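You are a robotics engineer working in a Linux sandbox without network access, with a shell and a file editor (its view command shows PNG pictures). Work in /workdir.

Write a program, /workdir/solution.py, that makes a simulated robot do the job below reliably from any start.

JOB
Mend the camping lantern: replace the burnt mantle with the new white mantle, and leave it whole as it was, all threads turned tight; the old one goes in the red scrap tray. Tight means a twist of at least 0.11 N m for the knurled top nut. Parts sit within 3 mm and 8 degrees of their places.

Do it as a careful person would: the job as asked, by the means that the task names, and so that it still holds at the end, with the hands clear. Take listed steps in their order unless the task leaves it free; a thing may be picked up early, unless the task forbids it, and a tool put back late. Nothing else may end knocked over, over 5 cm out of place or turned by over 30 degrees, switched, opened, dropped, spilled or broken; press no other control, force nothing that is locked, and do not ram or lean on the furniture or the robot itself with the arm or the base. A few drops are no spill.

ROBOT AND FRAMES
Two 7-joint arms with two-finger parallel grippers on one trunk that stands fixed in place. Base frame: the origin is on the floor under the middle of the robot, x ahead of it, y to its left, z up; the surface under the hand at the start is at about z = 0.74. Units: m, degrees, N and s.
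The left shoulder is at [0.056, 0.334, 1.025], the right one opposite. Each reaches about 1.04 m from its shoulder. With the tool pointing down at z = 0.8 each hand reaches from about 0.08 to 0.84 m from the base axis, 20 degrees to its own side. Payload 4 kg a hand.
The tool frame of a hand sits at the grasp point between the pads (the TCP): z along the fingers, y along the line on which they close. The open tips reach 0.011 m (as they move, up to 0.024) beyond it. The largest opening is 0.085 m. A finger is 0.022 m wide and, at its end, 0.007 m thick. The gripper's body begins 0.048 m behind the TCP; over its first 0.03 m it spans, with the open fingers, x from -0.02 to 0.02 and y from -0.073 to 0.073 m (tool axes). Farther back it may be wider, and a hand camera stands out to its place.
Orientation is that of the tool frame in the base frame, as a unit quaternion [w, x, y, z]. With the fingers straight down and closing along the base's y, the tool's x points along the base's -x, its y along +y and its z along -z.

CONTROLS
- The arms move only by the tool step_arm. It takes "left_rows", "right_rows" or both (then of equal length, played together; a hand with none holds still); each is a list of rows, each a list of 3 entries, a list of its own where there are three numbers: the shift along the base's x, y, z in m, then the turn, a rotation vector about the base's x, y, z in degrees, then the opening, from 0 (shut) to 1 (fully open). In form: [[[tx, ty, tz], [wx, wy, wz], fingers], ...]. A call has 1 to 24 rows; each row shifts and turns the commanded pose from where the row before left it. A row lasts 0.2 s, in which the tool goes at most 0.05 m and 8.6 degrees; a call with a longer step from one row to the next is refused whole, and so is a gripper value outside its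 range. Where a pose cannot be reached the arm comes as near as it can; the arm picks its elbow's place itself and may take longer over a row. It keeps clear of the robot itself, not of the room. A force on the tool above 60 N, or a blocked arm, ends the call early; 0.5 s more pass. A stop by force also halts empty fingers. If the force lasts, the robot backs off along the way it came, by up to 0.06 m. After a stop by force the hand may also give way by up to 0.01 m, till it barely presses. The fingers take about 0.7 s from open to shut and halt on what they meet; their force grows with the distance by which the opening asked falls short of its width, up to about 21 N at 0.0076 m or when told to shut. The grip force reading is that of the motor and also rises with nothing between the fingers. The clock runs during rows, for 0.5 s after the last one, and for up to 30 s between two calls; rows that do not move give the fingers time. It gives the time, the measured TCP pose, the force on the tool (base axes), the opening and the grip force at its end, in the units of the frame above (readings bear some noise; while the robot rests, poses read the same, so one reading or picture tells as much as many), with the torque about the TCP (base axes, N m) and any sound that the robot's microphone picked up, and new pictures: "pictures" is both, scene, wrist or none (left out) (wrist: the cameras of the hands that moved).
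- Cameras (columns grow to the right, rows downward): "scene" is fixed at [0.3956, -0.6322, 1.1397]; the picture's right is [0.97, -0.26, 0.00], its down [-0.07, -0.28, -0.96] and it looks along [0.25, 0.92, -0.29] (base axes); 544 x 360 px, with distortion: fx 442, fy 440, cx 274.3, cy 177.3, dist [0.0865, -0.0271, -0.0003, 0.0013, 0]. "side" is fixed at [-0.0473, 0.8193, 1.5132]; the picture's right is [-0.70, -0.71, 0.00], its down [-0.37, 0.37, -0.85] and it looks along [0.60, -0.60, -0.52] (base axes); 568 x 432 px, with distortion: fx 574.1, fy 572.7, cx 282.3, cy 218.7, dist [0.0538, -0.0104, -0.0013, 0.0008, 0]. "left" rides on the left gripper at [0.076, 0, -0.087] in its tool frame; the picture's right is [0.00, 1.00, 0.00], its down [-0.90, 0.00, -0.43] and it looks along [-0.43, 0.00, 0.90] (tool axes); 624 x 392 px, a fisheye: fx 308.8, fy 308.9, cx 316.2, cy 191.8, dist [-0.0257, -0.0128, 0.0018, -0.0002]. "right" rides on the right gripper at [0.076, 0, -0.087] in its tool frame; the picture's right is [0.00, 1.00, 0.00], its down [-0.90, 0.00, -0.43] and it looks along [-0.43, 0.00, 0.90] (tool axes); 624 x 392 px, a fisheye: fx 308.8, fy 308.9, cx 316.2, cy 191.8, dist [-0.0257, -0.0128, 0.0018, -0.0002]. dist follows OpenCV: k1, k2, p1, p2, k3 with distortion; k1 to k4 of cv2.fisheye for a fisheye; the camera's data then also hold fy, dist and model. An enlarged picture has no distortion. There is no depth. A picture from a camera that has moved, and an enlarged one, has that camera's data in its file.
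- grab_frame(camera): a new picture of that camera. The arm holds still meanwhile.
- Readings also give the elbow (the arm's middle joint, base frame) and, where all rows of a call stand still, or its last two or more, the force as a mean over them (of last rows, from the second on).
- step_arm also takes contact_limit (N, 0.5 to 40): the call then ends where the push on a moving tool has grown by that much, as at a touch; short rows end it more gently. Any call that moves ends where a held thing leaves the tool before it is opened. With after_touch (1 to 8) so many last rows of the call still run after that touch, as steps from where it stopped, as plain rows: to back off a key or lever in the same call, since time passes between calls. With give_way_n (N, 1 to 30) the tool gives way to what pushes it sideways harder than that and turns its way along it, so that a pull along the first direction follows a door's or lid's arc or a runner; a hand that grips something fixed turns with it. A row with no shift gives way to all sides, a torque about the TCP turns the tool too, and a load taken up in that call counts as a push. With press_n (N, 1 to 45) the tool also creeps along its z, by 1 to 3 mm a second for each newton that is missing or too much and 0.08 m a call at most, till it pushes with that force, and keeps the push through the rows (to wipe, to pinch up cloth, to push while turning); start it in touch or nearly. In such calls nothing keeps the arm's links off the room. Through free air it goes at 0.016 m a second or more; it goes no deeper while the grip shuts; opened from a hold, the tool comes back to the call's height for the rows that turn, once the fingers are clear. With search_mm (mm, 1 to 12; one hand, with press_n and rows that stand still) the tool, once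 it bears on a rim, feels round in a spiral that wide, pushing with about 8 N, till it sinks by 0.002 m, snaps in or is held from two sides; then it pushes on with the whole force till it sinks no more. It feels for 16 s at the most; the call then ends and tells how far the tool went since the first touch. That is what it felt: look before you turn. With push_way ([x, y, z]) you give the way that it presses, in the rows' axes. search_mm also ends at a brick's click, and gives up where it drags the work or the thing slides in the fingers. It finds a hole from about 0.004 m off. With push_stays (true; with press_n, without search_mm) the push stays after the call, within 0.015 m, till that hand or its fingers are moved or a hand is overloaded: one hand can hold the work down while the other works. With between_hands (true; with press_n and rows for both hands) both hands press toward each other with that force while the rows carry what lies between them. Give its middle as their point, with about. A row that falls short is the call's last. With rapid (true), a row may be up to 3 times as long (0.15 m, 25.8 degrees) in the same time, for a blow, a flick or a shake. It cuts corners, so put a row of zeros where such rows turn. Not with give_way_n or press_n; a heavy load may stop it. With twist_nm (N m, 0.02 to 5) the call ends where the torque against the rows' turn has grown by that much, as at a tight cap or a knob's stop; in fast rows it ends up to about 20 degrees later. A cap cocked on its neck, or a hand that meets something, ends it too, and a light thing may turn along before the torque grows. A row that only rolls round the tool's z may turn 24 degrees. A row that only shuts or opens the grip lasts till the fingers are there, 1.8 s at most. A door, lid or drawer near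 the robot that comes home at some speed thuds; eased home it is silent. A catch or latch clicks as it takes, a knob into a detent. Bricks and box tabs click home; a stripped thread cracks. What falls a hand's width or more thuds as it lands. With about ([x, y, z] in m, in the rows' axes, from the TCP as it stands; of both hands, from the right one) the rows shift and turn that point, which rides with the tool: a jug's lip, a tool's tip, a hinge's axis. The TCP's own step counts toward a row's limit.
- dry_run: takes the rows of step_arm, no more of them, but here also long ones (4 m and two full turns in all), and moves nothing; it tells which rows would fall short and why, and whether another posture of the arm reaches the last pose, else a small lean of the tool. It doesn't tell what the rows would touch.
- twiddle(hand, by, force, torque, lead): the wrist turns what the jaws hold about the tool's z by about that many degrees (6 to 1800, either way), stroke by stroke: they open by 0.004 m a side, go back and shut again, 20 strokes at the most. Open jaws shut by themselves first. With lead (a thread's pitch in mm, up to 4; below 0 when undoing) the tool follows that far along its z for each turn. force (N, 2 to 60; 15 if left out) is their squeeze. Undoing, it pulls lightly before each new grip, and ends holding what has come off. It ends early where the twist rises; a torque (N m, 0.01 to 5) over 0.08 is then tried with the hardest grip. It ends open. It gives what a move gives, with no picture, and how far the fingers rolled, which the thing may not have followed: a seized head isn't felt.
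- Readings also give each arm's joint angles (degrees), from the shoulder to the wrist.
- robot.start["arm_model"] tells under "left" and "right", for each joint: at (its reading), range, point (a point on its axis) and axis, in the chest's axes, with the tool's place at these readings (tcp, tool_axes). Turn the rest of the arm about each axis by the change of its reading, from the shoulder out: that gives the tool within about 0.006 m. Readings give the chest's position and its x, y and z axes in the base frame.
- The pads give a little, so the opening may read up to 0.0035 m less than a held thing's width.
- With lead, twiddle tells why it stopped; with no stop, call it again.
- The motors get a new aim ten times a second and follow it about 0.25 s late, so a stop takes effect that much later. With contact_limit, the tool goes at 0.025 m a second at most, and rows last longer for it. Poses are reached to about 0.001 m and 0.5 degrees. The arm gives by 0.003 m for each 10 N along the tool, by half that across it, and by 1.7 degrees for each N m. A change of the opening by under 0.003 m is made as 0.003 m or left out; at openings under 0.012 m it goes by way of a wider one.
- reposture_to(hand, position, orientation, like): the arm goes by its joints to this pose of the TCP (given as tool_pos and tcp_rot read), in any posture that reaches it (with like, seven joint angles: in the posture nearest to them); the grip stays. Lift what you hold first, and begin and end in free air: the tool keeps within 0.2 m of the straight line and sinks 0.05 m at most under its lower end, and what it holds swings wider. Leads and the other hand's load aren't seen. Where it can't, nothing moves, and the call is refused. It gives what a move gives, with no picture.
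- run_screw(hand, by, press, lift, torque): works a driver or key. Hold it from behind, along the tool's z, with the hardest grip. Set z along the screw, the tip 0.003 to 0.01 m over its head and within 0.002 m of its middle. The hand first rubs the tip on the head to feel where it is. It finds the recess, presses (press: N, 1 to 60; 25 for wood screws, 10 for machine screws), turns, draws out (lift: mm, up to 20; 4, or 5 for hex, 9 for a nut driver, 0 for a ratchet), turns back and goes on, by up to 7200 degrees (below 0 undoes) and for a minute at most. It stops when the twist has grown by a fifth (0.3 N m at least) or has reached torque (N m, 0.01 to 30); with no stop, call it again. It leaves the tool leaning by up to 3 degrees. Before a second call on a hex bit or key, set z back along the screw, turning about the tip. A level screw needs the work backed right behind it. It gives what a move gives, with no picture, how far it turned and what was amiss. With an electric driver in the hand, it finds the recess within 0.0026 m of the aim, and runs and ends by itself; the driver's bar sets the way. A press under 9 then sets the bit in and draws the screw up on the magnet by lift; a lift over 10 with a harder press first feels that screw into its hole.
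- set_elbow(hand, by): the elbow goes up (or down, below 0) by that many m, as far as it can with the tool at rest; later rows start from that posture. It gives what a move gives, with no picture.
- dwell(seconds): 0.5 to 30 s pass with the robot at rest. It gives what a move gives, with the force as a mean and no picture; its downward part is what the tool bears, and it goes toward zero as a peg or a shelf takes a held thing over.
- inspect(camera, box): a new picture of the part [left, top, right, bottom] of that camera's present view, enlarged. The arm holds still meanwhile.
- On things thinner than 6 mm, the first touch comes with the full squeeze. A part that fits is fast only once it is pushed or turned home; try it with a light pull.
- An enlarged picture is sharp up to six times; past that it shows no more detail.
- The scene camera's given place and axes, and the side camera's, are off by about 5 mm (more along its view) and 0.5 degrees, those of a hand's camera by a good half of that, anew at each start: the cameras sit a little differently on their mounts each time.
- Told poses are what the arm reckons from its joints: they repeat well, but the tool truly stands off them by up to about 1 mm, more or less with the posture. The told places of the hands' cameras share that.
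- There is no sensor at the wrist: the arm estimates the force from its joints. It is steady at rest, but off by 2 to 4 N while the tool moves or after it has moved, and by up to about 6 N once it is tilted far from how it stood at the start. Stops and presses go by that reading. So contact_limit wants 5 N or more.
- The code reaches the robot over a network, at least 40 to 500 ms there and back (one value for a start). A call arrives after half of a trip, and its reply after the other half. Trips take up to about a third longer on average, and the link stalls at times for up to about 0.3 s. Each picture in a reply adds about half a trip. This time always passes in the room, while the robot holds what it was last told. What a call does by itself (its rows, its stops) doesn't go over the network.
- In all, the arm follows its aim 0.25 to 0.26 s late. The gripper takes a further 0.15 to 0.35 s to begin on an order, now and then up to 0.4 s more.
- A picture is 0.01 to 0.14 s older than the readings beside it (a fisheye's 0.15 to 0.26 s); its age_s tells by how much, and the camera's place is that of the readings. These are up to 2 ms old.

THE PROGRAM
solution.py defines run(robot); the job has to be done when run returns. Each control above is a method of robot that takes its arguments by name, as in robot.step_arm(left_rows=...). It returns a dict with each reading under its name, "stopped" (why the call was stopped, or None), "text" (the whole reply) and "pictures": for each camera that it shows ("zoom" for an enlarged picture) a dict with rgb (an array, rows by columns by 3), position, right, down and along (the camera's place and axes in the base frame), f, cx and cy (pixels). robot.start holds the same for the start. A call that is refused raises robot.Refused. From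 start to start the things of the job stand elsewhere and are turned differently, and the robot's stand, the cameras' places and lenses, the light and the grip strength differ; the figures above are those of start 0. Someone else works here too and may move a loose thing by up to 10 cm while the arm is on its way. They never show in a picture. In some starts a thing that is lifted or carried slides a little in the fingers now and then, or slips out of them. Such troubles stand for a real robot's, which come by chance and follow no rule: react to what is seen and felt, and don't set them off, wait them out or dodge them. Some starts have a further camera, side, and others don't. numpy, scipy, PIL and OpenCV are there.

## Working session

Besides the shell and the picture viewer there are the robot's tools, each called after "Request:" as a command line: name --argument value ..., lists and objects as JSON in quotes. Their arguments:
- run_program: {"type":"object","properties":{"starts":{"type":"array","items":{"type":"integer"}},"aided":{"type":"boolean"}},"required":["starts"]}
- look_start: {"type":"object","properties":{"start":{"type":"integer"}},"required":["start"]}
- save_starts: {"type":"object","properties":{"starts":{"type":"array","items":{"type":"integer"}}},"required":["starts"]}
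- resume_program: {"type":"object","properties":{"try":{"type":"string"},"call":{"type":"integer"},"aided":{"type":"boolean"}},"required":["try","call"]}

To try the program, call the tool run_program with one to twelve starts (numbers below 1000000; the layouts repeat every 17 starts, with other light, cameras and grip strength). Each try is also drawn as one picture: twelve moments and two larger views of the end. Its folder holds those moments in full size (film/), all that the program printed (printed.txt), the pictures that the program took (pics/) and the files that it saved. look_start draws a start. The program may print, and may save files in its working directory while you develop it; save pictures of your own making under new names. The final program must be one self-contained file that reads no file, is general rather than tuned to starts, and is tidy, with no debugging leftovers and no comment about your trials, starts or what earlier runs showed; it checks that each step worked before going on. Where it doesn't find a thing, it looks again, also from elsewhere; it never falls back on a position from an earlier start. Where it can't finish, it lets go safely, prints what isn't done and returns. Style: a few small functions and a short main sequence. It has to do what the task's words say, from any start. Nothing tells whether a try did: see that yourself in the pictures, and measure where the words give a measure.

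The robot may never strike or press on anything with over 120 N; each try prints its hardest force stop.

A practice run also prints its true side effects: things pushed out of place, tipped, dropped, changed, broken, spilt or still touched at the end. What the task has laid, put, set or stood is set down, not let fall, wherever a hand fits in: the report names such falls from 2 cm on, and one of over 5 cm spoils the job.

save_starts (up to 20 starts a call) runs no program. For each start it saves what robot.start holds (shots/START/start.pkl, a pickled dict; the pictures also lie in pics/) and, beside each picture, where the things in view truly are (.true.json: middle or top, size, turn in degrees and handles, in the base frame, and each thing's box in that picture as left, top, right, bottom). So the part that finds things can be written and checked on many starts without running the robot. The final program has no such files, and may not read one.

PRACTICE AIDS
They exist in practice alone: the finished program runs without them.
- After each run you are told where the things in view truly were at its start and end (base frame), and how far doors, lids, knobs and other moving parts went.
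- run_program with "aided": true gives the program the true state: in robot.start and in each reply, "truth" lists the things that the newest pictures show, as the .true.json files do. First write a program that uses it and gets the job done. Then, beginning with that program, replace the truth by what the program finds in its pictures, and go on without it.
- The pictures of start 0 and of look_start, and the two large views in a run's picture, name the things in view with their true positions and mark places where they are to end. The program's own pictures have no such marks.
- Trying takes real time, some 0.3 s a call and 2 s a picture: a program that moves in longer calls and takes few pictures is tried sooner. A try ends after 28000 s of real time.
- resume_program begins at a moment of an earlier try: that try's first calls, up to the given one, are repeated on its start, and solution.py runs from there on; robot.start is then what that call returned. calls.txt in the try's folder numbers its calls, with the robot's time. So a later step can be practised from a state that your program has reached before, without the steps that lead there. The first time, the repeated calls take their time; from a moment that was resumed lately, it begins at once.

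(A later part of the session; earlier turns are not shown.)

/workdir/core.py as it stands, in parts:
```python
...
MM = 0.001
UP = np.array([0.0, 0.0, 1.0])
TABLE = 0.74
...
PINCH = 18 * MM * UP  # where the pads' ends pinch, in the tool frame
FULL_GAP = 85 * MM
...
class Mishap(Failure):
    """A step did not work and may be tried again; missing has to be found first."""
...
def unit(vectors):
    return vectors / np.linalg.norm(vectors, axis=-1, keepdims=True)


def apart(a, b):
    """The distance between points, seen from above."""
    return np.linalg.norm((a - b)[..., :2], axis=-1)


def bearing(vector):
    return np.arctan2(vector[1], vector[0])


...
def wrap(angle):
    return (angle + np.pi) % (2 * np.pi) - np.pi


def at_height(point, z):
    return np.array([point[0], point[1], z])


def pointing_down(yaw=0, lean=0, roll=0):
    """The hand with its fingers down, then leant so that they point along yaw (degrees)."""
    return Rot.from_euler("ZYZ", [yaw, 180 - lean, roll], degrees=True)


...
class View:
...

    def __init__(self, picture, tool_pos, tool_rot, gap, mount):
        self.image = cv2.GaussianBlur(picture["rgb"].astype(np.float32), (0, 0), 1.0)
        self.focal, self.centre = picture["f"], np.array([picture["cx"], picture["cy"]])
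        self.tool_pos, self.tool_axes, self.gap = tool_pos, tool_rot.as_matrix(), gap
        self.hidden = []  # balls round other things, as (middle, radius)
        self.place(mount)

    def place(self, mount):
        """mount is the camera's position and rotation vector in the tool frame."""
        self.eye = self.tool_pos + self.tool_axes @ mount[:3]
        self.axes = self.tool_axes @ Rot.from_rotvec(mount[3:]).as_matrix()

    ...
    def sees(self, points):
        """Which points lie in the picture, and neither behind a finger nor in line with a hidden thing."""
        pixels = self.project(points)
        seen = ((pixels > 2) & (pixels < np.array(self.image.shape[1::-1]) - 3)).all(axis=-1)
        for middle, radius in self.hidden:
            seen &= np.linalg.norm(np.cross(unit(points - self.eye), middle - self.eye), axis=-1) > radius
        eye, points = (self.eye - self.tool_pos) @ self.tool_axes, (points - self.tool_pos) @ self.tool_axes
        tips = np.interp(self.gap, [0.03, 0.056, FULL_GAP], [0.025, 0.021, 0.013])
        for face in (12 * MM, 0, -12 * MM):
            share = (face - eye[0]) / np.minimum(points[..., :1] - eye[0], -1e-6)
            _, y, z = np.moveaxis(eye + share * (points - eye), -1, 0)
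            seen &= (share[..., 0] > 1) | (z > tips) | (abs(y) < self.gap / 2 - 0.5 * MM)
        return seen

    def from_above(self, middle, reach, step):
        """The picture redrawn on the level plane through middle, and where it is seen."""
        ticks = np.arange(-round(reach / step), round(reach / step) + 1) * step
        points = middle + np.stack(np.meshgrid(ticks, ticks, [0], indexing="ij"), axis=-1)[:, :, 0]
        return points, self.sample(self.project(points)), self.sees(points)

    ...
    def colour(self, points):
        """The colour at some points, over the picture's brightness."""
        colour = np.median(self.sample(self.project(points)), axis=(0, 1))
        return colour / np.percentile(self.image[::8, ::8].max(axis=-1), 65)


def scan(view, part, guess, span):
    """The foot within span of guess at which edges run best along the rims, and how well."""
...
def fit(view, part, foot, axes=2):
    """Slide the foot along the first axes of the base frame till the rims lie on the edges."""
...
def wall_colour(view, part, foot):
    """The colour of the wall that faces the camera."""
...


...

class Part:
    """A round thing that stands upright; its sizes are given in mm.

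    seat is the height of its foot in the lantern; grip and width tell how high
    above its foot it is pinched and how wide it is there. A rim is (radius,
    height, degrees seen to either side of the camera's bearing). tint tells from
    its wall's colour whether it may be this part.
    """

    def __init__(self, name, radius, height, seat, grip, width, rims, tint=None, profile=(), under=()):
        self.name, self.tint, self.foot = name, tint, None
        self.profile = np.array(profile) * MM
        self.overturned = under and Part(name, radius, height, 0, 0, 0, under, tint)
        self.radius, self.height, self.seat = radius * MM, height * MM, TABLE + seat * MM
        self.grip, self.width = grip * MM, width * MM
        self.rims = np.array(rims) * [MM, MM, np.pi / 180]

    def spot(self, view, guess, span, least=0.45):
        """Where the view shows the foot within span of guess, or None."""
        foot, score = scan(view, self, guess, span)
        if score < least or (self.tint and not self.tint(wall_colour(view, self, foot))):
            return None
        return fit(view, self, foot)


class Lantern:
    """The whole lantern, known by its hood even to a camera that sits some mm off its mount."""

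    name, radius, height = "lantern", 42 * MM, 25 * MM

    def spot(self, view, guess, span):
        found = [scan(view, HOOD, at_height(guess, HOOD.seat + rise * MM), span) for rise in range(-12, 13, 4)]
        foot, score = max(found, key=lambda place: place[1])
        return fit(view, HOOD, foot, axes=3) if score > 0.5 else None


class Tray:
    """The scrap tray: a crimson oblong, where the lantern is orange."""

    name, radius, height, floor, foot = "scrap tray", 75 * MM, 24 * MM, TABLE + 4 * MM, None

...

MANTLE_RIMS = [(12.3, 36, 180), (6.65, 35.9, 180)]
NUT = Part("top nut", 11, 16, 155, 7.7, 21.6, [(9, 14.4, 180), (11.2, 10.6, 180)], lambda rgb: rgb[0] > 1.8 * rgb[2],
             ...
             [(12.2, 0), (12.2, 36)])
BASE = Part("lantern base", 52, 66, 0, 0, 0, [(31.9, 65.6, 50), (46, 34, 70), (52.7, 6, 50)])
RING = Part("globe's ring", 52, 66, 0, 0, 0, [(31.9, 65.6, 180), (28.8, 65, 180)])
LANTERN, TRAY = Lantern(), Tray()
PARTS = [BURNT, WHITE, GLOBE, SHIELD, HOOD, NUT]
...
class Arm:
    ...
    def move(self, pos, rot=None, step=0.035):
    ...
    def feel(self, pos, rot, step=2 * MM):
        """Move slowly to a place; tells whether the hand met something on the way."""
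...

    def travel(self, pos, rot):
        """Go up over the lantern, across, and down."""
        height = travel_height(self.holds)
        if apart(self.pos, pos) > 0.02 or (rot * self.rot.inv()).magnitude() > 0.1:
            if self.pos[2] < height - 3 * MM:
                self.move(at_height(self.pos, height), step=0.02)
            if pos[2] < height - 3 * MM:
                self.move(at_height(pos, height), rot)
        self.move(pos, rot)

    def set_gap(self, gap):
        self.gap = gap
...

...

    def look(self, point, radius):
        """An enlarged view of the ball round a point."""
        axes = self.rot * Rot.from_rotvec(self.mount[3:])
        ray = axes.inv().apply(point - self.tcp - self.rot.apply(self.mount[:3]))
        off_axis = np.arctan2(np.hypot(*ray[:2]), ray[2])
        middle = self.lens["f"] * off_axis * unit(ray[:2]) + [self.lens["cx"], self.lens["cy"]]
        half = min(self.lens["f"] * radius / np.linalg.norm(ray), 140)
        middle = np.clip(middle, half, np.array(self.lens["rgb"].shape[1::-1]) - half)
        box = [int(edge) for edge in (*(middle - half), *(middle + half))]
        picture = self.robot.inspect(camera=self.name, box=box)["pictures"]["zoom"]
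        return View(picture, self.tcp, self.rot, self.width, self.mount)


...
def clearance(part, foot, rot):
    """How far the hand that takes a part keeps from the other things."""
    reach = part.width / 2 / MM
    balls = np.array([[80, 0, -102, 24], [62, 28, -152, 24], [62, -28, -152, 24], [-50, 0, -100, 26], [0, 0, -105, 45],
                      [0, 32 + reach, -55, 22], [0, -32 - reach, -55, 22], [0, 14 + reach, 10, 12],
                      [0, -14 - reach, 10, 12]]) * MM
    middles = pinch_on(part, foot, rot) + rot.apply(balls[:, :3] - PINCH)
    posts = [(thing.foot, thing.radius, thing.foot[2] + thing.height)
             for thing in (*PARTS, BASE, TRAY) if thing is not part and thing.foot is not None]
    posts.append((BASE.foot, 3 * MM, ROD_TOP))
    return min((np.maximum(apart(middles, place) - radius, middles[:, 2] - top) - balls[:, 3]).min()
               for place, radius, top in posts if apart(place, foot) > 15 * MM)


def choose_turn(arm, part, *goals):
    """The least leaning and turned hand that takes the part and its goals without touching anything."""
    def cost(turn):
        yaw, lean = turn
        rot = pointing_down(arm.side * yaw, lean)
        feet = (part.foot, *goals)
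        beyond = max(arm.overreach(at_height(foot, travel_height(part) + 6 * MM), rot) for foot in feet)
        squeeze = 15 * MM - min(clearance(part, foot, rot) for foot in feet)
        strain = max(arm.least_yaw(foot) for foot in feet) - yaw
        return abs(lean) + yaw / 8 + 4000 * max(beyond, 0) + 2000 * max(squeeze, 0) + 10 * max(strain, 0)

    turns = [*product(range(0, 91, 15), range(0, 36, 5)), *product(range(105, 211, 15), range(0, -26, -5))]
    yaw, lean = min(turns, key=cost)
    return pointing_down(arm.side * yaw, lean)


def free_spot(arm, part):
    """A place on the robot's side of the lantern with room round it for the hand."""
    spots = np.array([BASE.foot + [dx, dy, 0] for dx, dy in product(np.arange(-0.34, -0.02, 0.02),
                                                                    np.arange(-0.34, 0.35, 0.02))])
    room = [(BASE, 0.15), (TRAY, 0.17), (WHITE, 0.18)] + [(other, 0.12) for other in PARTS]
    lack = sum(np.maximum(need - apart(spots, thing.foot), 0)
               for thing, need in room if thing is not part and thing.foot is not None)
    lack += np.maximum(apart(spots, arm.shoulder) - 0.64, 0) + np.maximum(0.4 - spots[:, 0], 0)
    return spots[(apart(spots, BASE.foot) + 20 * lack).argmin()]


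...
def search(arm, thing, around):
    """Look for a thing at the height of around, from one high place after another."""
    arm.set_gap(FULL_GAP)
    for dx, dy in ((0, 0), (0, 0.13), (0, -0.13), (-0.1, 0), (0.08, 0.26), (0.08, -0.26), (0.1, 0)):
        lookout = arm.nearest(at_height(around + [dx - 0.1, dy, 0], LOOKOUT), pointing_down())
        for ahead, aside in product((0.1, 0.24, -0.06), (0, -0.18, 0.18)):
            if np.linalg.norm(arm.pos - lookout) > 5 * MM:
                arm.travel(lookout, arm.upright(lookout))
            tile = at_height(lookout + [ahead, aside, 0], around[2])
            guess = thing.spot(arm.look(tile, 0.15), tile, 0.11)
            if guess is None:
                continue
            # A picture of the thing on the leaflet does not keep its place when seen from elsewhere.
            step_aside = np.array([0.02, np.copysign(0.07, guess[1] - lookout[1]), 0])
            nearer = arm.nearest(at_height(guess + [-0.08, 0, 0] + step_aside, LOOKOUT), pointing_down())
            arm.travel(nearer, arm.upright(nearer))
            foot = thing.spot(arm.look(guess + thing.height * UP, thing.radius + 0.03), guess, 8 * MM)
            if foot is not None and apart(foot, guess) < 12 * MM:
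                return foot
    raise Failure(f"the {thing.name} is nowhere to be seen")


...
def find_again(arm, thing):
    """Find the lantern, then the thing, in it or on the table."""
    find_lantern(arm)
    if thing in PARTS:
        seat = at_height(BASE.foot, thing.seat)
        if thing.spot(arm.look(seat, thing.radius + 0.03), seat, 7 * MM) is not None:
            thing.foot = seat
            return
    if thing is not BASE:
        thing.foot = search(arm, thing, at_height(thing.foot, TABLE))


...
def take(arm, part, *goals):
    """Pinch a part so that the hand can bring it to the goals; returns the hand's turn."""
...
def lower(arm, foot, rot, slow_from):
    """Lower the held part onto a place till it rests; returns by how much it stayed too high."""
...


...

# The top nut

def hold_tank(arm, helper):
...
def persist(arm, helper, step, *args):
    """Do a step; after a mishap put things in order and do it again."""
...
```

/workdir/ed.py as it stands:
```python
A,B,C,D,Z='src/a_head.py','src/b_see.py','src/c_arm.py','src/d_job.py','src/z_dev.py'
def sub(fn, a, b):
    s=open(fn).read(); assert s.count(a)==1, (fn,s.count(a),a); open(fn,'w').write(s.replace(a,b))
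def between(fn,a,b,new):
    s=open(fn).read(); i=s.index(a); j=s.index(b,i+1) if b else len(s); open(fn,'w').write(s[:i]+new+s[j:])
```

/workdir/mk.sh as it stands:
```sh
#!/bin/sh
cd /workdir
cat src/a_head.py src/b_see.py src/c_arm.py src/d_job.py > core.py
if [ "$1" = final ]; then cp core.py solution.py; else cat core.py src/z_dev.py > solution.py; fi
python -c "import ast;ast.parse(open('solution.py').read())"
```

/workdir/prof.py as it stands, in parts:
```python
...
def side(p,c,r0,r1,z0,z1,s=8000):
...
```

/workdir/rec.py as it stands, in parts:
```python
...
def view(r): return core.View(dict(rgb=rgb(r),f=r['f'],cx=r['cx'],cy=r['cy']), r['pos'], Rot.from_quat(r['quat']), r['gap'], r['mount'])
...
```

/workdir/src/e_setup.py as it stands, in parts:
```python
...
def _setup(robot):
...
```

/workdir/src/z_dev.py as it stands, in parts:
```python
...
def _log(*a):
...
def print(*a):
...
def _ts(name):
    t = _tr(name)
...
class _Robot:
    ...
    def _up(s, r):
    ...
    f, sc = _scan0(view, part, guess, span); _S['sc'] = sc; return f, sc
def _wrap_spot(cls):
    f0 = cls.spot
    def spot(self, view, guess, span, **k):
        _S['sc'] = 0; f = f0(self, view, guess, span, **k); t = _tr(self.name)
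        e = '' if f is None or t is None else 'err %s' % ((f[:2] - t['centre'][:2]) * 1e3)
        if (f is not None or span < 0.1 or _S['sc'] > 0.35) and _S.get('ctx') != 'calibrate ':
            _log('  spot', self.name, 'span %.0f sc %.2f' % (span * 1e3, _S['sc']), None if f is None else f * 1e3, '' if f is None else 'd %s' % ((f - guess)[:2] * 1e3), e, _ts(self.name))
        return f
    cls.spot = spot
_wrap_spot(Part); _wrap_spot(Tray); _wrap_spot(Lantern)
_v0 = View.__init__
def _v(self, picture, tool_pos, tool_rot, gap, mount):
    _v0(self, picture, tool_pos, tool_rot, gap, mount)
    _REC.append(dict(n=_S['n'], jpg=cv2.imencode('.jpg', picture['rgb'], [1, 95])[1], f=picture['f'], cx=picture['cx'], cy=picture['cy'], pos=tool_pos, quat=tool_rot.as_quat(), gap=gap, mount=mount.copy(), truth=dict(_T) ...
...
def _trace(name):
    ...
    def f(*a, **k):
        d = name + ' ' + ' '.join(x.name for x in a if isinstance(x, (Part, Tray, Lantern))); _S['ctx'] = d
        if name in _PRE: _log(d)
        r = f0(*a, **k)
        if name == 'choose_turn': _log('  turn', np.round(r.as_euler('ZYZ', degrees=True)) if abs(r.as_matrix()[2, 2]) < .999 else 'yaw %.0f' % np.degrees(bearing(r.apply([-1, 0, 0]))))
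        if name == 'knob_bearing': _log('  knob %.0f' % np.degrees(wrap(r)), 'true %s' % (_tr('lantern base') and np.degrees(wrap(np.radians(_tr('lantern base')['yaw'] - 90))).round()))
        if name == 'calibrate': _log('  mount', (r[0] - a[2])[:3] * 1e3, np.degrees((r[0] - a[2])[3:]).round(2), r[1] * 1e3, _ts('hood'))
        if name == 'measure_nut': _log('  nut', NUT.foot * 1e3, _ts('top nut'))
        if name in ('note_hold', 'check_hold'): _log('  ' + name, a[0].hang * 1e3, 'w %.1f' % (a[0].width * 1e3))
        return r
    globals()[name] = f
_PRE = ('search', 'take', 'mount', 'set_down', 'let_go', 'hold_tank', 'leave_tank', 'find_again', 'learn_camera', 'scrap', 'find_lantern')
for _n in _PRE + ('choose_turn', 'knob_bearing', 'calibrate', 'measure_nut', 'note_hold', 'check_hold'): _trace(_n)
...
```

```bash
cd /workdir && python - <<'EOF'
from ed import *
sub(A,'''def pointing_down(''','''def tip_reach(gap):
    """How far the fingertips reach beyond the TCP at an opening."""
    return np.interp(gap, [0.03, 0.056, FULL_GAP], [0.025, 0.021, 0.013])


def pointing_down(''')
sub(B,"        tips = np.interp(self.gap, [0.03, 0.056, FULL_GAP], [0.025, 0.021, 0.013])\n","")
sub(B,"(z > tips)","(z > tip_reach(self.gap))")
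between(B,'class Part:','class Lantern','''class Part:
    """A round thing that stands upright; its sizes are given in mm.

    seat is the height of its foot in the lantern; grip and width tell how high
    above its foot it is pinched and how wide it is there. A rim is (radius,
    height, degrees seen to either side of the camera's bearing). tint tells from
    its wall's colour whether it may be this part. For when it has toppled, under
    holds its rims as it stands on its head, and profile the (radius, height) of
    its wall if it can lie on its side.
    """

    def __init__(self, name, radius, height, seat, grip, width, rims, tint=np.any, under=None, profile=()):
        self.name, self.tint, self.foot = name, tint, None
        self.radius, self.height, self.seat = radius * MM, height * MM, TABLE + seat * MM
        self.grip, self.width = grip * MM, width * MM
        self.rims, self.profile = np.array(rims) * [MM, MM, np.pi / 180], np.array(profile) * MM
        self.overturned = under and Part(name, radius, height, 0, under[0][1], 2 * radius, under)

    def spot(self, view, guess, span, least=0.45):
        """Where the view shows the foot within span of guess, or None."""
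        foot, score = scan(view, self, guess, span)
        if score < least or not self.tint(wall_colour(view, self, foot)):
            return None
        return fit(view, self, foot)


class Stray:
    """A part on the table in any pose: foot is the place under its middle, axis points to its top."""

    def __init__(self, part):
        self.part, self.name, self.radius, self.height = part, part.name, part.radius, part.height
        self.foot, self.axis, self.grip = part.foot, UP, part.grip
        self.width = max(2 * part.radius, part.height)

    def spot(self, view, guess, span):
        part = self.part
        found = [(*scan(view, shape, guess, span), shape) for shape in (part, part.overturned) if shape]
        foot, score, shape = max(found, key=lambda place: place[1])
        if score > 0.5 and part.tint(wall_colour(view, part, foot)):
            self.axis, self.grip = UP if shape is part else -UP, shape.grip
            return fit(view, shape, foot)
        if len(part.profile):
            foot, score, self.axis = scan_lying(view, part, guess, span)
            if score > 0.5 and part.tint(view.colour(view.from_above(foot + part.radius * UP, 4 * MM, MM)[0])):
                self.grip = part.radius
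                return foot
        return None


''')
between(B,'MANTLE_RIMS =','BASE = Part','''MANTLE = dict(radius=12.5, height=36, seat=66, grip=30, width=23.7, rims=[(12.3, 36, 180), (6.65, 35.9, 180)],
              profile=[(12, 0), (12, 36)])
BURNT = Part("burnt mantle", **MANTLE, tint=lambda rgb: rgb.max() < 0.45)
WHITE = Part("white mantle", **MANTLE, tint=lambda rgb: rgb.min() > max(0.45, 0.6 * rgb.max()))
GLOBE = Part("globe", 28, 56, 60, 38, 55.2, [(27.7, 55, 180), (24.7, 55, 180)], profile=[(27.8, 0), (27.8, 56)])
SHIELD = Part("heat shield", 28.5, 21, 110, 16.5, 17.2, [(28.3, 8.5, 180), (8.7, 20.8, 180)],
              under=[(28.3, 15, 180), (21.3, 21, 180)])
HOOD = Part("hood", 42, 25, 124, 20.5, 30.5, [(41.9, 2, 180), (16, 24, 180)], under=[(41.9, 24, 180)])
NUT = Part("top nut", 11, 16, 155, 7.7, 21.6, [(9, 14.4, 180), (11.2, 10.6, 180)], lambda rgb: rgb[0] > 1.8 * rgb[2],
           under=[(10.8, 16, 180), (3, 16, 180)], profile=[(11, 0), (11, 10.6), (9, 14.4)])
''')
sub(C,'''    def look(self, point, radius):
        """An enlarged view of the ball round a point."""''','''    def look(self, point, radius, hidden=()):
        """An enlarged view of the ball round a point, blind to the hidden things."""''')
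sub(C,"self.width, self.mount)","self.width, self.mount, hidden)")
sub(B,"gap, mount):\n        self.image","gap, mount, hidden=()):\n        self.image")
sub(B,"        self.hidden = []  # balls round other things, as (middle, radius)\n","        self.hidden = hidden\n")
sub(B,'''        for middle, radius in self.hidden:
            seen &= np.linalg.norm(np.cross(unit(points - self.eye), middle - self.eye), axis=-1) > radius
''','''        for thing in self.hidden:
            middle = thing.foot + thing.height / 2 * UP
            seen &= np.linalg.norm(np.cross(unit(points - self.eye), middle - self.eye), axis=-1) > thing.radius
''')
sub(Z,"def _v(self, picture, tool_pos, tool_rot, gap, mount):\n    _v0(self, picture, tool_pos, tool_rot, gap, mount)","def _v(self, picture, tool_pos, tool_rot, gap, mount, hidden=()):\n    _v0(self, picture, tool_pos, tool_rot, gap, mount, hidden)")
sub(Z,"_wrap_spot(Lantern)","_wrap_spot(Lantern); _wrap_spot(Stray)")
sub(Z,"e, _ts(self.name))","e, _ts(self.name), getattr(self, 'axis', ''))")
sub(Z,"(Part, Tray, Lantern)","(Part, Tray, Lantern, Stray)")
sub(Z,"'find_lantern')","'find_lantern', 'pinch_stray', 'shift_stray', 'roll_stray')")
sub(Z,"def _wrap_spot(cls):","""_lying0 = scan_lying
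def scan_lying(*a):
    o = _lying0(*a); _S['sc'] = o[1]; return o
def _wrap_spot(cls):""")
sub(C,"def choose_turn(arm, part, *goals):","def choose_turn(arm, part, *goals, yaws=range(0, 211, 15)):")
sub(C,'''    turns = [*product(range(0, 91, 15), range(0, 36, 5)), *product(range(105, 211, 15), range(0, -26, -5))]
''','''    turns = [(yaw, lean) for yaw in yaws for lean in (range(0, 36, 5) if yaw <= 90 else range(0, -26, -5))]
''')
between(C,'def free_spot(',None,'''def free_spot(arm, part, lane=0):
    """A place on the robot's side of the lantern with room round it, and for lane m toward the arm's side."""
    spots = np.array([[x, y, TABLE] for x, y in product(np.arange(0.4, BASE.foot[0] - 0.03, 0.02),
                                                        np.arange(-0.4, 0.41, 0.02))])
    room = [(BASE, 0.15), (TRAY, 0.17), (WHITE, 0.18)] + [(other, 0.12) for other in PARTS]
    lack = sum(np.maximum(need - apart(spots + [0, arm.side * aside, 0], thing.foot), 0)
               for thing, need in room if thing is not part for aside in {0, lane / 2, lane})
    lack += np.maximum(apart(spots, arm.shoulder) - 0.64, 0)
    return spots[(apart(spots, BASE.foot) + 20 * lack).argmin()]


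''')
sub(C,"if thing is not part and thing.foot is not None]","if thing is not part]")
sub(D,'''    arm.set_gap(FULL_GAP)
    for dx''','''    others = [other for other in (*PARTS, BASE) if other.foot is not None and other.name != thing.name]
    hidden = others if around[2] == TABLE and thing is not TRAY else ()
    arm.set_gap(FULL_GAP)
    for dx''')
sub(D,"arm.look(tile, 0.15)","arm.look(tile, 0.15, hidden)")
sub(D,"            foot = thing.spot(arm.look(guess + thing.height * UP, thing.radius + 0.03), guess, 8 * MM)\n","            foot = thing.spot(arm.look(guess + thing.height / 2 * UP, thing.radius + 0.035, hidden), guess, 10 * MM)\n")
sub(D,'''    if thing is not BASE:
        thing.foot = search(arm, thing, at_height(thing.foot, TABLE))
''','''        stand_up(arm, thing)
    elif thing is TRAY:
        TRAY.foot = search(arm, TRAY, TRAY.foot)
''')
sub(D,'''# The top nut
''','''# Toppled parts

def pinch_stray(arm, stray, rot):
    """Reach in along the fingers and pinch a toppled part."""
    ahead = rot.apply(UP)
    tips = stray.foot + stray.grip * UP + 8 * MM * ahead
    tips[2] = max(tips[2], TABLE + 2.5 * MM + 11 * MM * np.hypot(*ahead[:2]))
    pos = tips - (tip_reach(stray.width) - PINCH[2]) * ahead
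    arm.set_gap(stray.width + 18 * MM)
    arm.travel(pos - 0.06 * ahead, rot)
    if not arm.feel(pos, rot, step=4 * MM):
        arm.set_gap(0)
    if not 13 * MM < arm.width < stray.width + 3 * MM or arm.gap:
        raise Mishap(f"the fingers did not get the {stray.name}", stray.part)
    arm.holds, arm.hang = stray.part, rot.inv().apply(stray.foot - arm.pos)


def release_stray(arm, stray, foot, rot):
    lower(arm, foot, rot, 20 * MM)
    arm.holds, stray.part.foot = None, foot
    arm.set_gap(stray.width + 18 * MM)
    arm.move(arm.pos - rot.apply(0.07 * UP), step=0.015)
    stray.part.foot = stray.foot = search(arm, stray, foot)


def shift_stray(arm, stray):
    """Lay a toppled part where there is room for a leaning hand, its top toward the arm's side."""
    spot = free_spot(arm, stray.part, lane=0.18)
    if stray.axis[2]:
        rot = turned = choose_turn(arm, stray, spot)
    else:
        rot = choose_turn(arm, stray, yaws=arm.side * np.degrees(bearing(stray.axis)) % 90 + [0, 90, 180])
        turned = Rot.from_rotvec((arm.side * np.pi / 2 - bearing(stray.axis)) * UP) * rot
    pinch_stray(arm, stray, rot)
    release_stray(arm, stray, spot, turned)


def roll_stray(arm, stray):
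    """Pinch the part with a leaning hand and roll the hand over: that tips the part by twice the lean."""
    yaw = -90 * arm.side
    if not stray.axis[2]:
        yaw += np.degrees(wrap(2 * bearing(stray.axis) - np.pi) / 2)
    lean = 45 if len(stray.part.profile) else 54  # a flat part drops onto its foot from there
    rot, rolled = pointing_down(yaw, lean), pointing_down(yaw, lean, 180)
    pinch_stray(arm, stray, rot)
    arm.move(arm.pos + 0.06 * UP, step=0.015)
    arm.move(arm.pos, rolled)
    arm.hang = rolled.inv().apply(-max(stray.radius, stray.height / 2) * UP)
    release_stray(arm, stray, stray.foot, rolled)


def stand_up(arm, part):
    """Search the table for a part, and put it on its foot if it has toppled."""
    stray = Stray(part)
    part.foot = stray.foot = search(arm, stray, at_height(part.foot, TABLE))
    for step in (shift_stray, roll_stray) * 4:
        if stray.axis[2] < 1:
            step(arm, stray)
    if stray.axis[2] < 1:
        raise Mishap(f"the {part.name} does not stand up", part)


# The top nut
''')
sub(C,'''        if apart(self.pos, pos) > 0.02 or (rot * self.rot.inv()).magnitude() > 0.1:
''','''        step = 0.02 if self.holds else 0.035
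        if apart(self.pos, pos) > 0.02 or (rot * self.rot.inv()).magnitude() > 0.1:
''')
sub(C,'''                self.move(at_height(pos, height), rot)
        self.move(pos, rot)''','''                self.move(at_height(pos, height), rot, step)
        self.move(pos, rot, step)''')
EOF
./mk.sh; cat > src/e_topple.py <<'EOF'
def _run0(robot):
    arm, helper = _setup(robot)
    rng = np.random.default_rng()
    for part, lean in TOPPLE:
        try:
            goal = free_spot(arm, part, 0.18) + [*rng.uniform(-.02, .02, 2), 0]
            rot = take(arm, part, goal)
            arm.travel(at_height(goal, 0.93), pointing_down(-90))
            yaw = -90 + rng.uniform(-30, 30)
            arm.move(at_height(goal, 0.93), pointing_down(yaw, 50))
            arm.move(at_height(goal, 0.88 if lean > 60 else 0.79), pointing_down(yaw, lean))
            arm.holds = None; part.foot = goal; arm.set_gap(FULL_GAP); arm.move(arm.pos - arm.rot.apply(0.05 * UP) + 0.03 * UP)
        except Mishap as m:
            _log('mishap', m); part.foot = at_height(part.foot, TABLE)
        _log('TOPPLED', part.name)
        try:
            persist(arm, helper, _first, part)
        except Failure as f:
            _log('FAIL', f)
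        robot._up(robot._r.grab_frame(camera='scene')); _bi.print(part.name, _ts(part.name))
def _first(arm, part):
    if not _S.get(part.name): _S[part.name] = 1; raise Mishap('test', part)
TOPPLE = [(WHITE, 58), (SHIELD, 105), (NUT, 100), (GLOBE, 58), (HOOD, 105)]
EOF
cat core.py src/z_dev.py src/e_setup.py src/e_topple.py > solution.py
```

```text
(no output)
```

Request:
resume_program --try "013_start28" --call 198 --aided true

```text
start 28: the program ran to its end; ended at 1676 s after 597 calls; force stops 0; side effects: ln fount is still touched; picture: runs/015_start28/film.png
truly, at the start (base frame, m): lantern base middle [0.649, 0.128, 0.818], turned -55.0 degrees; white mantle middle [0.448, -0.007, 0.758], turned -131.0 degrees; lantern globe middle [0.649, 0.128, 0.828], turned -55.0 degrees; heat shield middle [0.649, 0.128, 0.86], turned -55.0 degrees; lantern hood middle [0.649, 0.128, 0.876], turned -55.0 degrees; knurled top nut middle [0.649, 0.128, 0.897], turned -55.0 degrees; burnt mantle middle [0.649, 0.128, 0.824], turned -55.0 degrees; red scrap tray top [0.69, -0.12, 0.744], turned -90.0 degrees; red scrap tray middle [0.69, -0.12, 0.752], turned -90.0 degrees
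truly, at the end (base frame, m): 
510 Trying again: test.
white mantle T(500 -118 740.0 t0 y112)
661 Trying again: test.
744 Trying again: the heat shield slipped out of the fingers.
831 Trying again: the heat shield slipped out of the fingers.
heat shield T(458 334 740.0 t0 y145)
884 Trying again: test.
923 Trying again: the top nut slipped out of the fingers.
top nut T(417 -29 740.0 t0 y167)
978 Trying again: test.
globe T(564 403 740.0 t180 y-132)
1407 Trying again: test.
1412 Trying again: the hood slipped out of the fingers.
1453 Trying again: the fingers did not get the hood.
1485 Trying again: the fingers did not get the hood.
1516 Trying again: the fingers did not get the hood.
1549 Trying again: the fingers did not get the hood.
1578 Trying again: the fingers did not get the hood.
1612 Trying again: the fingers did not get the hood.
1643 Trying again: the fingers did not get the hood.
1675 Trying again: the fingers did not get the hood.
hood T(346 61 734.0 t128 y45)
```

```bash
cd /workdir && cat mk.sh && wc -l src/*.py && cat src/a_head.py
```

```text
#!/bin/sh
cd /workdir
cat src/a_head.py src/b_see.py src/c_arm.py src/d_job.py > core.py
if [ "$1" = final ]; then cp core.py solution.py; else cat core.py src/z_dev.py > solution.py; fi
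python -c "import ast;ast.parse(open('solution.py').read())"
   74 src/a_head.py
  294 src/b_see.py
  184 src/c_arm.py
  414 src/d_job.py
   25 src/e_drop.py
   15 src/e_setup.py
   23 src/e_topple.py
   80 src/z_dev.py
 1109 total
"""Mend the camping lantern.

One hand takes the lantern apart, swaps the mantle and builds it up again; the
other holds the tank down while the top nut is turned. All the parts are round,
so the working hand's camera finds them by their rims.
"""
from itertools import pairwise, product

import cv2
import numpy as np
from scipy.optimize import least_squares
from scipy.spatial.transform import Rotation as Rot

MM = 0.001
UP = np.array([0.0, 0.0, 1.0])
TABLE = 0.74
ROD_TOP = TABLE + 155 * MM
NUT_DOWN = TABLE + 149 * MM  # the nut's foot when it is screwed home
LOOKOUT = TABLE + 0.31  # above all that stands on the table
PINCH = 18 * MM * UP  # where the pads' ends pinch, in the tool frame
FULL_GAP = 85 * MM
ROLL_MIDDLE = np.radians(130)  # the middle of the yaws that the job needs of a hand
TOUCH_FORCE = 6
TIGHT = 0.14  # N m
TRIES = 10


class Failure(Exception):
    """The job cannot go on."""


class Mishap(Failure):
    """A step did not work and may be tried again; missing has to be found first."""

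    def __init__(self, text, missing=None):
        super().__init__(text)
        self.missing = missing


def unit(vectors):
    return vectors / np.linalg.norm(vectors, axis=-1, keepdims=True)


def apart(a, b):
    """The distance between points, seen from above."""
    return np.linalg.norm((a - b)[..., :2], axis=-1)


def bearing(vector):
    return np.arctan2(vector[1], vector[0])


def heading(angle):
    return np.stack([np.cos(angle), np.sin(angle), np.zeros_like(angle)], axis=-1)


def wrap(angle):
    return (angle + np.pi) % (2 * np.pi) - np.pi


def at_height(point, z):
    return np.array([point[0], point[1], z])


def tip_reach(gap):
    """How far the fingertips reach beyond the TCP at an opening."""
    return np.interp(gap, [0.03, 0.056, FULL_GAP], [0.025, 0.021, 0.013])


def pointing_down(yaw=0, lean=0, roll=0):
    """The hand with its fingers down, then leant so that they point along yaw (degrees)."""
    return Rot.from_euler("ZYZ", [yaw, 180 - lean, roll], degrees=True)
```

```bash
cd /workdir && cat src/b_see.py
```

```text
# Seeing

class View:
    """An enlarged picture from a hand's camera, with the place it was taken from."""

    def __init__(self, picture, tool_pos, tool_rot, gap, mount, hidden=()):
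        self.image = cv2.GaussianBlur(picture["rgb"].astype(np.float32), (0, 0), 1.0)
        self.focal, self.centre = picture["f"], np.array([picture["cx"], picture["cy"]])
        self.tool_pos, self.tool_axes, self.gap = tool_pos, tool_rot.as_matrix(), gap
        self.hidden = hidden
        self.place(mount)

    def place(self, mount):
        """mount is the camera's position and rotation vector in the tool frame."""
        self.eye = self.tool_pos + self.tool_axes @ mount[:3]
        self.axes = self.tool_axes @ Rot.from_rotvec(mount[3:]).as_matrix()

    def local(self, points):
        return (points - self.eye) @ self.axes

    def project(self, points):
        local = self.local(points)
        return self.focal * local[..., :2] / np.maximum(local[..., 2:], MM) + self.centre

    def sample(self, pixels):
        return cv2.remap(self.image, pixels.astype(np.float32), None, cv2.INTER_LINEAR,
                         borderMode=cv2.BORDER_REPLICATE)

    def sees(self, points):
        """Which points lie in the picture, and neither behind a finger nor in line with a hidden thing."""
        pixels = self.project(points)
        seen = ((pixels > 2) & (pixels < np.array(self.image.shape[1::-1]) - 3)).all(axis=-1)
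        for thing in self.hidden:
            middle = thing.foot + thing.height / 2 * UP
            seen &= np.linalg.norm(np.cross(unit(points - self.eye), middle - self.eye), axis=-1) > thing.radius
        eye, points = (self.eye - self.tool_pos) @ self.tool_axes, (points - self.tool_pos) @ self.tool_axes
        for face in (12 * MM, 0, -12 * MM):
            share = (face - eye[0]) / np.minimum(points[..., :1] - eye[0], -1e-6)
            _, y, z = np.moveaxis(eye + share * (points - eye), -1, 0)
            seen &= (share[..., 0] > 1) | (z > tip_reach(self.gap)) | (abs(y) < self.gap / 2 - 0.5 * MM)
        return seen

    def from_above(self, middle, reach, step):
        """The picture redrawn on the level plane through middle, and where it is seen."""
        ticks = np.arange(-round(reach / step), round(reach / step) + 1) * step
        points = middle + np.stack(np.meshgrid(ticks, ticks, [0], indexing="ij"), axis=-1)[:, :, 0]
        return points, self.sample(self.project(points)), self.sees(points)

    def edge_runs(self, middle, cells, step):
        """The redrawn picture's edges as complex numbers up to 1, at twice the angle of their normals."""
        _, image, seen = self.from_above(middle, cells * step, step)
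        slope = np.gradient(image, axis=0) + 1j * np.gradient(image, axis=1)
        run = (slope ** 2).sum(axis=-1)
        return run * seen / (abs(run) + 4 * max(1, step / (0.6 * MM)) ** 2), seen

    def colour(self, points):
        """The colour at some points, over the picture's brightness."""
        colour = np.median(self.sample(self.project(points)), axis=(0, 1))
        return colour / np.percentile(self.image[::8, ::8].max(axis=-1), 65)


def scan(view, part, guess, span):
    """The foot within span of guess at which edges run best along the rims, and how well."""
    step = max(0.3 * MM, np.linalg.norm(guess - view.eye) / view.focal)
    toward, cells, score = heading(bearing(view.eye - guess)), round(span / step), 0
    for radius, height, arc in part.rims:
        margin = round(radius / step) + 4
        run, seen = view.edge_runs(guess + height * UP, cells + margin, step)
        ticks = np.arange(-margin, margin + 1)
        spoke = ticks[:, None] + 1j * ticks
        ring = np.exp(-0.5 * (abs(spoke) - radius / step) ** 2)
        ring *= abs(np.angle(spoke / complex(*toward[:2]))) <= arc
        wanted = ring * np.exp(2j * np.angle(spoke)) / ring.sum()
        match = cv2.filter2D(run.real, -1, wanted.real) + cv2.filter2D(run.imag, -1, wanted.imag)
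        shown = cv2.filter2D(seen.astype(float), -1, abs(wanted))
        score = score + (match / np.maximum(shown, 0.5))[margin:-margin, margin:-margin]
    best = np.unravel_index(score.argmax(), score.shape)
    return guess + np.append(np.subtract(best, cells) * step, 0), score.max() / len(part.rims)


def silhouettes(view, part, middles, axis):
    """The outlines of a part lying at each of middles, thrown onto their level: ends, sides, ends, sides."""
    along = np.linspace(0, part.profile[-1, 1], 9)
    radii, arc = np.interp(along, *part.profile.T[::-1]), np.exp(1j * np.linspace(0, np.pi, 9))
    along = np.array([along[[0] * 9], along, along[[-1] * 9], along[::-1]]) - part.height / 2
    around = np.array([radii[0] * arc, -radii, -radii[-1] * arc, radii[::-1]])
    rays = view.eye - middles
    side = unit(np.cross(axis, rays))
    out = np.cross(side, axis) * np.sign(rays @ axis)[:, None]
    points = (middles[:, None, None] + along[..., None] * axis + around.real[..., None] * side[:, None, None]
              + around.imag[..., None] * out[:, None, None]) - view.eye
    return view.eye + points * (-rays[0, 2] / points[..., 2:])


def scan_lying(view, part, guess, span):
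    """Like scan for a part on its side; also gives the way from its foot to its top."""
    step, level = MM, guess + part.radius * UP
    margin = round(2 * part.height / step)
    cells = round(span / step) + margin
    run, _ = view.edge_runs(level, cells, step)
    busy = cv2.blur(abs(run), (margin // 2, margin // 2))[margin:-margin, margin:-margin] > 0.08
    middles = level + np.pad(np.argwhere(busy) + margin - cells, ((0, 0), (0, 1))) * step
    best = guess, 0, UP
    for axis in heading(np.radians(np.arange(0, 360, 7.5))) if busy.any() else ():
        corners = (silhouettes(view, part, middles, axis) - level) @ [1, 1j, 0] / step + cells * (1 + 1j)
        halfway, way = (corners[..., 1:] + corners[..., :-1]) / 2, np.diff(corners)
        found = run[np.rint(halfway.real).astype(int), np.rint(halfway.imag).astype(int)]
        match = -(found * np.conj(way) / (way + 1e-9)).real.mean(axis=-1)
        score = (2 * match.mean(axis=-1) + match.min(axis=-1)) / 3
        if score.max() > best[1]:
            best = at_height(middles[score.argmax()], guess[2]), score.max(), axis
    return best


def outline(view, part, foot):
    """Points on the rims as the camera sees them, and the way the rims run there."""
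    angles = bearing(view.eye - foot) + part.rims[:, 2:] * np.linspace(-1, 1, 90)
    points = foot + part.rims[:, :1, None] * heading(angles) + part.rims[:, 1:2, None] * UP
    return points.reshape(-1, 3), heading(angles + np.pi / 2).reshape(-1, 3)


def edges(view, points, along, reach):
    """For each point the nearby edge in the picture: its pixel, its normal and a weight."""
    pixels = view.project(points)
    along = unit(view.project(points + 0.1 * MM * along) - pixels)
    across = along[:, ::-1] * [1, -1]
    scale = view.focal / np.linalg.norm(points.mean(axis=0) - view.eye)
    cells = max(3, round(reach * scale))
    steps = np.arange(-cells - 2, cells + 3)
    lines = pixels[:, None] + steps[:, None] * across[:, None]
    profile = np.mean([view.sample(lines + k * along[:, None]) for k in (-2, 0, 2)], axis=0)
    slope = np.linalg.norm(profile[:, 2:] - profile[:, :-2], axis=-1)
    peaks = (slope[:, 1:-1] >= slope[:, 2:]) & (slope[:, 1:-1] >= slope[:, :-2])
    best = (peaks * np.sqrt(slope[:, 1:-1]) * np.exp(-0.5 * (steps[2:-2] / cells) ** 2)).argmax(axis=1)
    rows = np.arange(len(best))
    before, top, after = (slope[rows, best + k] for k in range(3))
    offset = steps[best + 2] + np.clip((before - after) / np.minimum(before - 2 * top + after, -1e-6), -1, 1) / 2
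    weight = view.sees(points) * peaks[rows, best] * top / (top + 3) / scale
    return pixels + offset[:, None] * across, across, weight


def fit(view, part, foot, axes=2):
    """Slide the foot along the first axes of the base frame till the rims lie on the edges."""
    ways = np.eye(3)[:axes] * MM
    for reach in (1.2 * MM, 0.8 * MM, 0.6 * MM):
        points, along = outline(view, part, foot)
        pixels, across, weight = edges(view, points, along, reach)

        def misses(shift):
            return ((view.project(points + shift @ ways) - pixels) * across).sum(axis=1) * weight / reach

        foot = foot + least_squares(misses, np.zeros(axes), loss="cauchy", f_scale=0.25).x @ ways
    return foot


def wall_colour(view, part, foot):
    """The colour of the wall that faces the camera."""
    angles = bearing(view.eye - foot) + np.linspace(-0.7, 0.7, 9)
    heights = np.linspace(0.3, 0.7, 5)[:, None, None] * part.height
    return view.colour(foot + part.radius * heading(angles) + heights * UP)


def knob_bearing(views, foot):
    """The bearing of the black valve knob: the darkest place round the tank's shoulder."""
    angles = np.radians(np.arange(0, 360, 2))
    points = foot + 44 * MM * heading(angles) + 54 * MM * UP
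    light = []
    for view in views:
        seen = view.sees(points) & (np.cos(angles - bearing(view.eye - foot)) > 0.3)
        light.append(np.where(seen, view.sample(view.project(points)[None])[0, :, 0], 255))
    dark = np.min(light, axis=0)
    return angles[sum(np.roll(dark, k) for k in range(-6, 7)).argmin()]


def calibrate(views, foot, mount):
    """The camera's mount and the hood's foot that best explain several views of the hood."""
    found = [(view, LANTERN.spot(view, foot, 25 * MM)) for view in views]
    found = [(view, view.local(place)) for view, place in found if place is not None]
    if len(found) < len(views) - 1:
        raise Mishap("the hood is not seen from all sides")
    told = np.append(mount, foot[:2])
    doubt = np.array([3 * MM] * 3 + [0.004] * 3 + [1, 1])

    def misses(values):
        for view in views:
            view.place(values[:6])
        errors = [view.local(at_height(values[6:], HOOD.seat)) - local for view, local in found]
        return np.append(np.ravel(errors) / (0.3 * MM), (values - told) / doubt)

    best = least_squares(misses, told, loss="soft_l1", x_scale=MM).x
    if np.percentile(abs(misses(best)), 80) > 4:
        raise Mishap("the views of the hood disagree")
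    return best[:6], at_height(best[6:], HOOD.seat)


# The things of the job

class Part:
    """A round thing that stands upright; its sizes are given in mm.

    seat is the height of its foot in the lantern; grip and width tell how high
    above its foot it is pinched and how wide it is there. A rim is (radius,
    height, degrees seen to either side of the camera's bearing). tint tells from
    its wall's colour whether it may be this part. For when it has toppled, under
    holds its rims as it stands on its head, and profile the (radius, height) of
    its wall if it can lie on its side.
    """

    def __init__(self, name, radius, height, seat, grip, width, rims, tint=np.any, under=None, profile=()):
        self.name, self.tint, self.foot = name, tint, None
        self.radius, self.height, self.seat = radius * MM, height * MM, TABLE + seat * MM
        self.grip, self.width = grip * MM, width * MM
        self.rims, self.profile = np.array(rims) * [MM, MM, np.pi / 180], np.array(profile) * MM
        self.overturned = under and Part(name, radius, height, 0, under[0][1], 2 * radius, under)

    def spot(self, view, guess, span, least=0.45):
        """Where the view shows the foot within span of guess, or None."""
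        foot, score = scan(view, self, guess, span)
        if score < least or not self.tint(wall_colour(view, self, foot)):
            return None
        return fit(view, self, foot)


class Stray:
    """A part on the table in any pose: foot is the place under its middle, axis points to its top."""

    def __init__(self, part):
        self.part, self.name, self.radius, self.height = part, part.name, part.radius, part.height
        self.foot, self.axis, self.grip = part.foot, UP, part.grip
        self.width = max(2 * part.radius, part.height)

    def spot(self, view, guess, span):
        part = self.part
        found = [(*scan(view, shape, guess, span), shape) for shape in (part, part.overturned) if shape]
        foot, score, shape = max(found, key=lambda place: place[1])
        if score > 0.5 and part.tint(wall_colour(view, part, foot)):
            self.axis, self.grip = UP if shape is part else -UP, shape.grip
            return fit(view, shape, foot)
        if len(part.profile):
            foot, score, self.axis = scan_lying(view, part, guess, span)
            if score > 0.5 and part.tint(view.colour(view.from_above(foot + part.radius * UP, 4 * MM, MM)[0])):
                self.grip = part.radius
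                return foot
        return None


class Lantern:
    """The whole lantern, known by its hood even to a camera that sits some mm off its mount."""

    name, radius, height = "lantern", 42 * MM, 25 * MM

    def spot(self, view, guess, span):
        found = [scan(view, HOOD, at_height(guess, HOOD.seat + rise * MM), span) for rise in range(-12, 13, 4)]
        foot, score = max(found, key=lambda place: place[1])
        return fit(view, HOOD, foot, axes=3) if score > 0.5 else None


class Tray:
    """The scrap tray: a crimson oblong, where the lantern is orange."""

    name, radius, height, floor, foot = "scrap tray", 75 * MM, 24 * MM, TABLE + 4 * MM, None

    def spot(self, view, guess, span):
        points, image, seen = view.from_above(guess + self.height / 2 * UP, span + 0.09, MM)
        red, green, blue = np.moveaxis(image, -1, 0)
        mask = seen & (red > 40) & (green < 0.5 * red) & (green - blue < 0.06 * red)
        for blob in cv2.findContours(mask.astype(np.uint8), cv2.RETR_EXTERNAL, cv2.CHAIN_APPROX_SIMPLE)[0]:
            (column, row), sides, _ = cv2.minAreaRect(blob)
            short, long = sorted(sides)
            if 86 < short < 112 and 115 < long < 142 and cv2.contourArea(blob) > 0.86 * short * long:
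                return at_height(points[round(row), round(column)], TABLE)
        return None


MANTLE = dict(radius=12.5, height=36, seat=66, grip=30, width=23.7, rims=[(12.3, 36, 180), (6.65, 35.9, 180)],
              profile=[(12, 0), (12, 36)])
BURNT = Part("burnt mantle", **MANTLE, tint=lambda rgb: rgb.max() < 0.45)
WHITE = Part("white mantle", **MANTLE, tint=lambda rgb: rgb.min() > max(0.45, 0.6 * rgb.max()))
GLOBE = Part("globe", 28, 56, 60, 38, 55.2, [(27.7, 55, 180), (24.7, 55, 180)], profile=[(27.8, 0), (27.8, 56)])
SHIELD = Part("heat shield", 28.5, 21, 110, 16.5, 17.2, [(28.3, 8.5, 180), (8.7, 20.8, 180)],
              under=[(28.3, 15, 180), (21.3, 21, 180)])
HOOD = Part("hood", 42, 25, 124, 20.5, 30.5, [(41.9, 2, 180), (16, 24, 180)], under=[(41.9, 24, 180)])
NUT = Part("top nut", 11, 16, 155, 7.7, 21.6, [(9, 14.4, 180), (11.2, 10.6, 180)], lambda rgb: rgb[0] > 1.8 * rgb[2],
           under=[(10.8, 16, 180), (3, 16, 180)], profile=[(11, 0), (11, 10.6), (9, 14.4)])
BASE = Part("lantern base", 52, 66, 0, 0, 0, [(31.9, 65.6, 50), (46, 34, 70), (52.7, 6, 50)])
RING = Part("globe's ring", 52, 66, 0, 0, 0, [(31.9, 65.6, 180), (28.8, 65, 180)])
LANTERN, TRAY = Lantern(), Tray()
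PARTS = [BURNT, WHITE, GLOBE, SHIELD, HOOD, NUT]


def in_lantern(part):
    return part.foot is not None and apart(part.foot, BASE.foot) < 15 * MM
```

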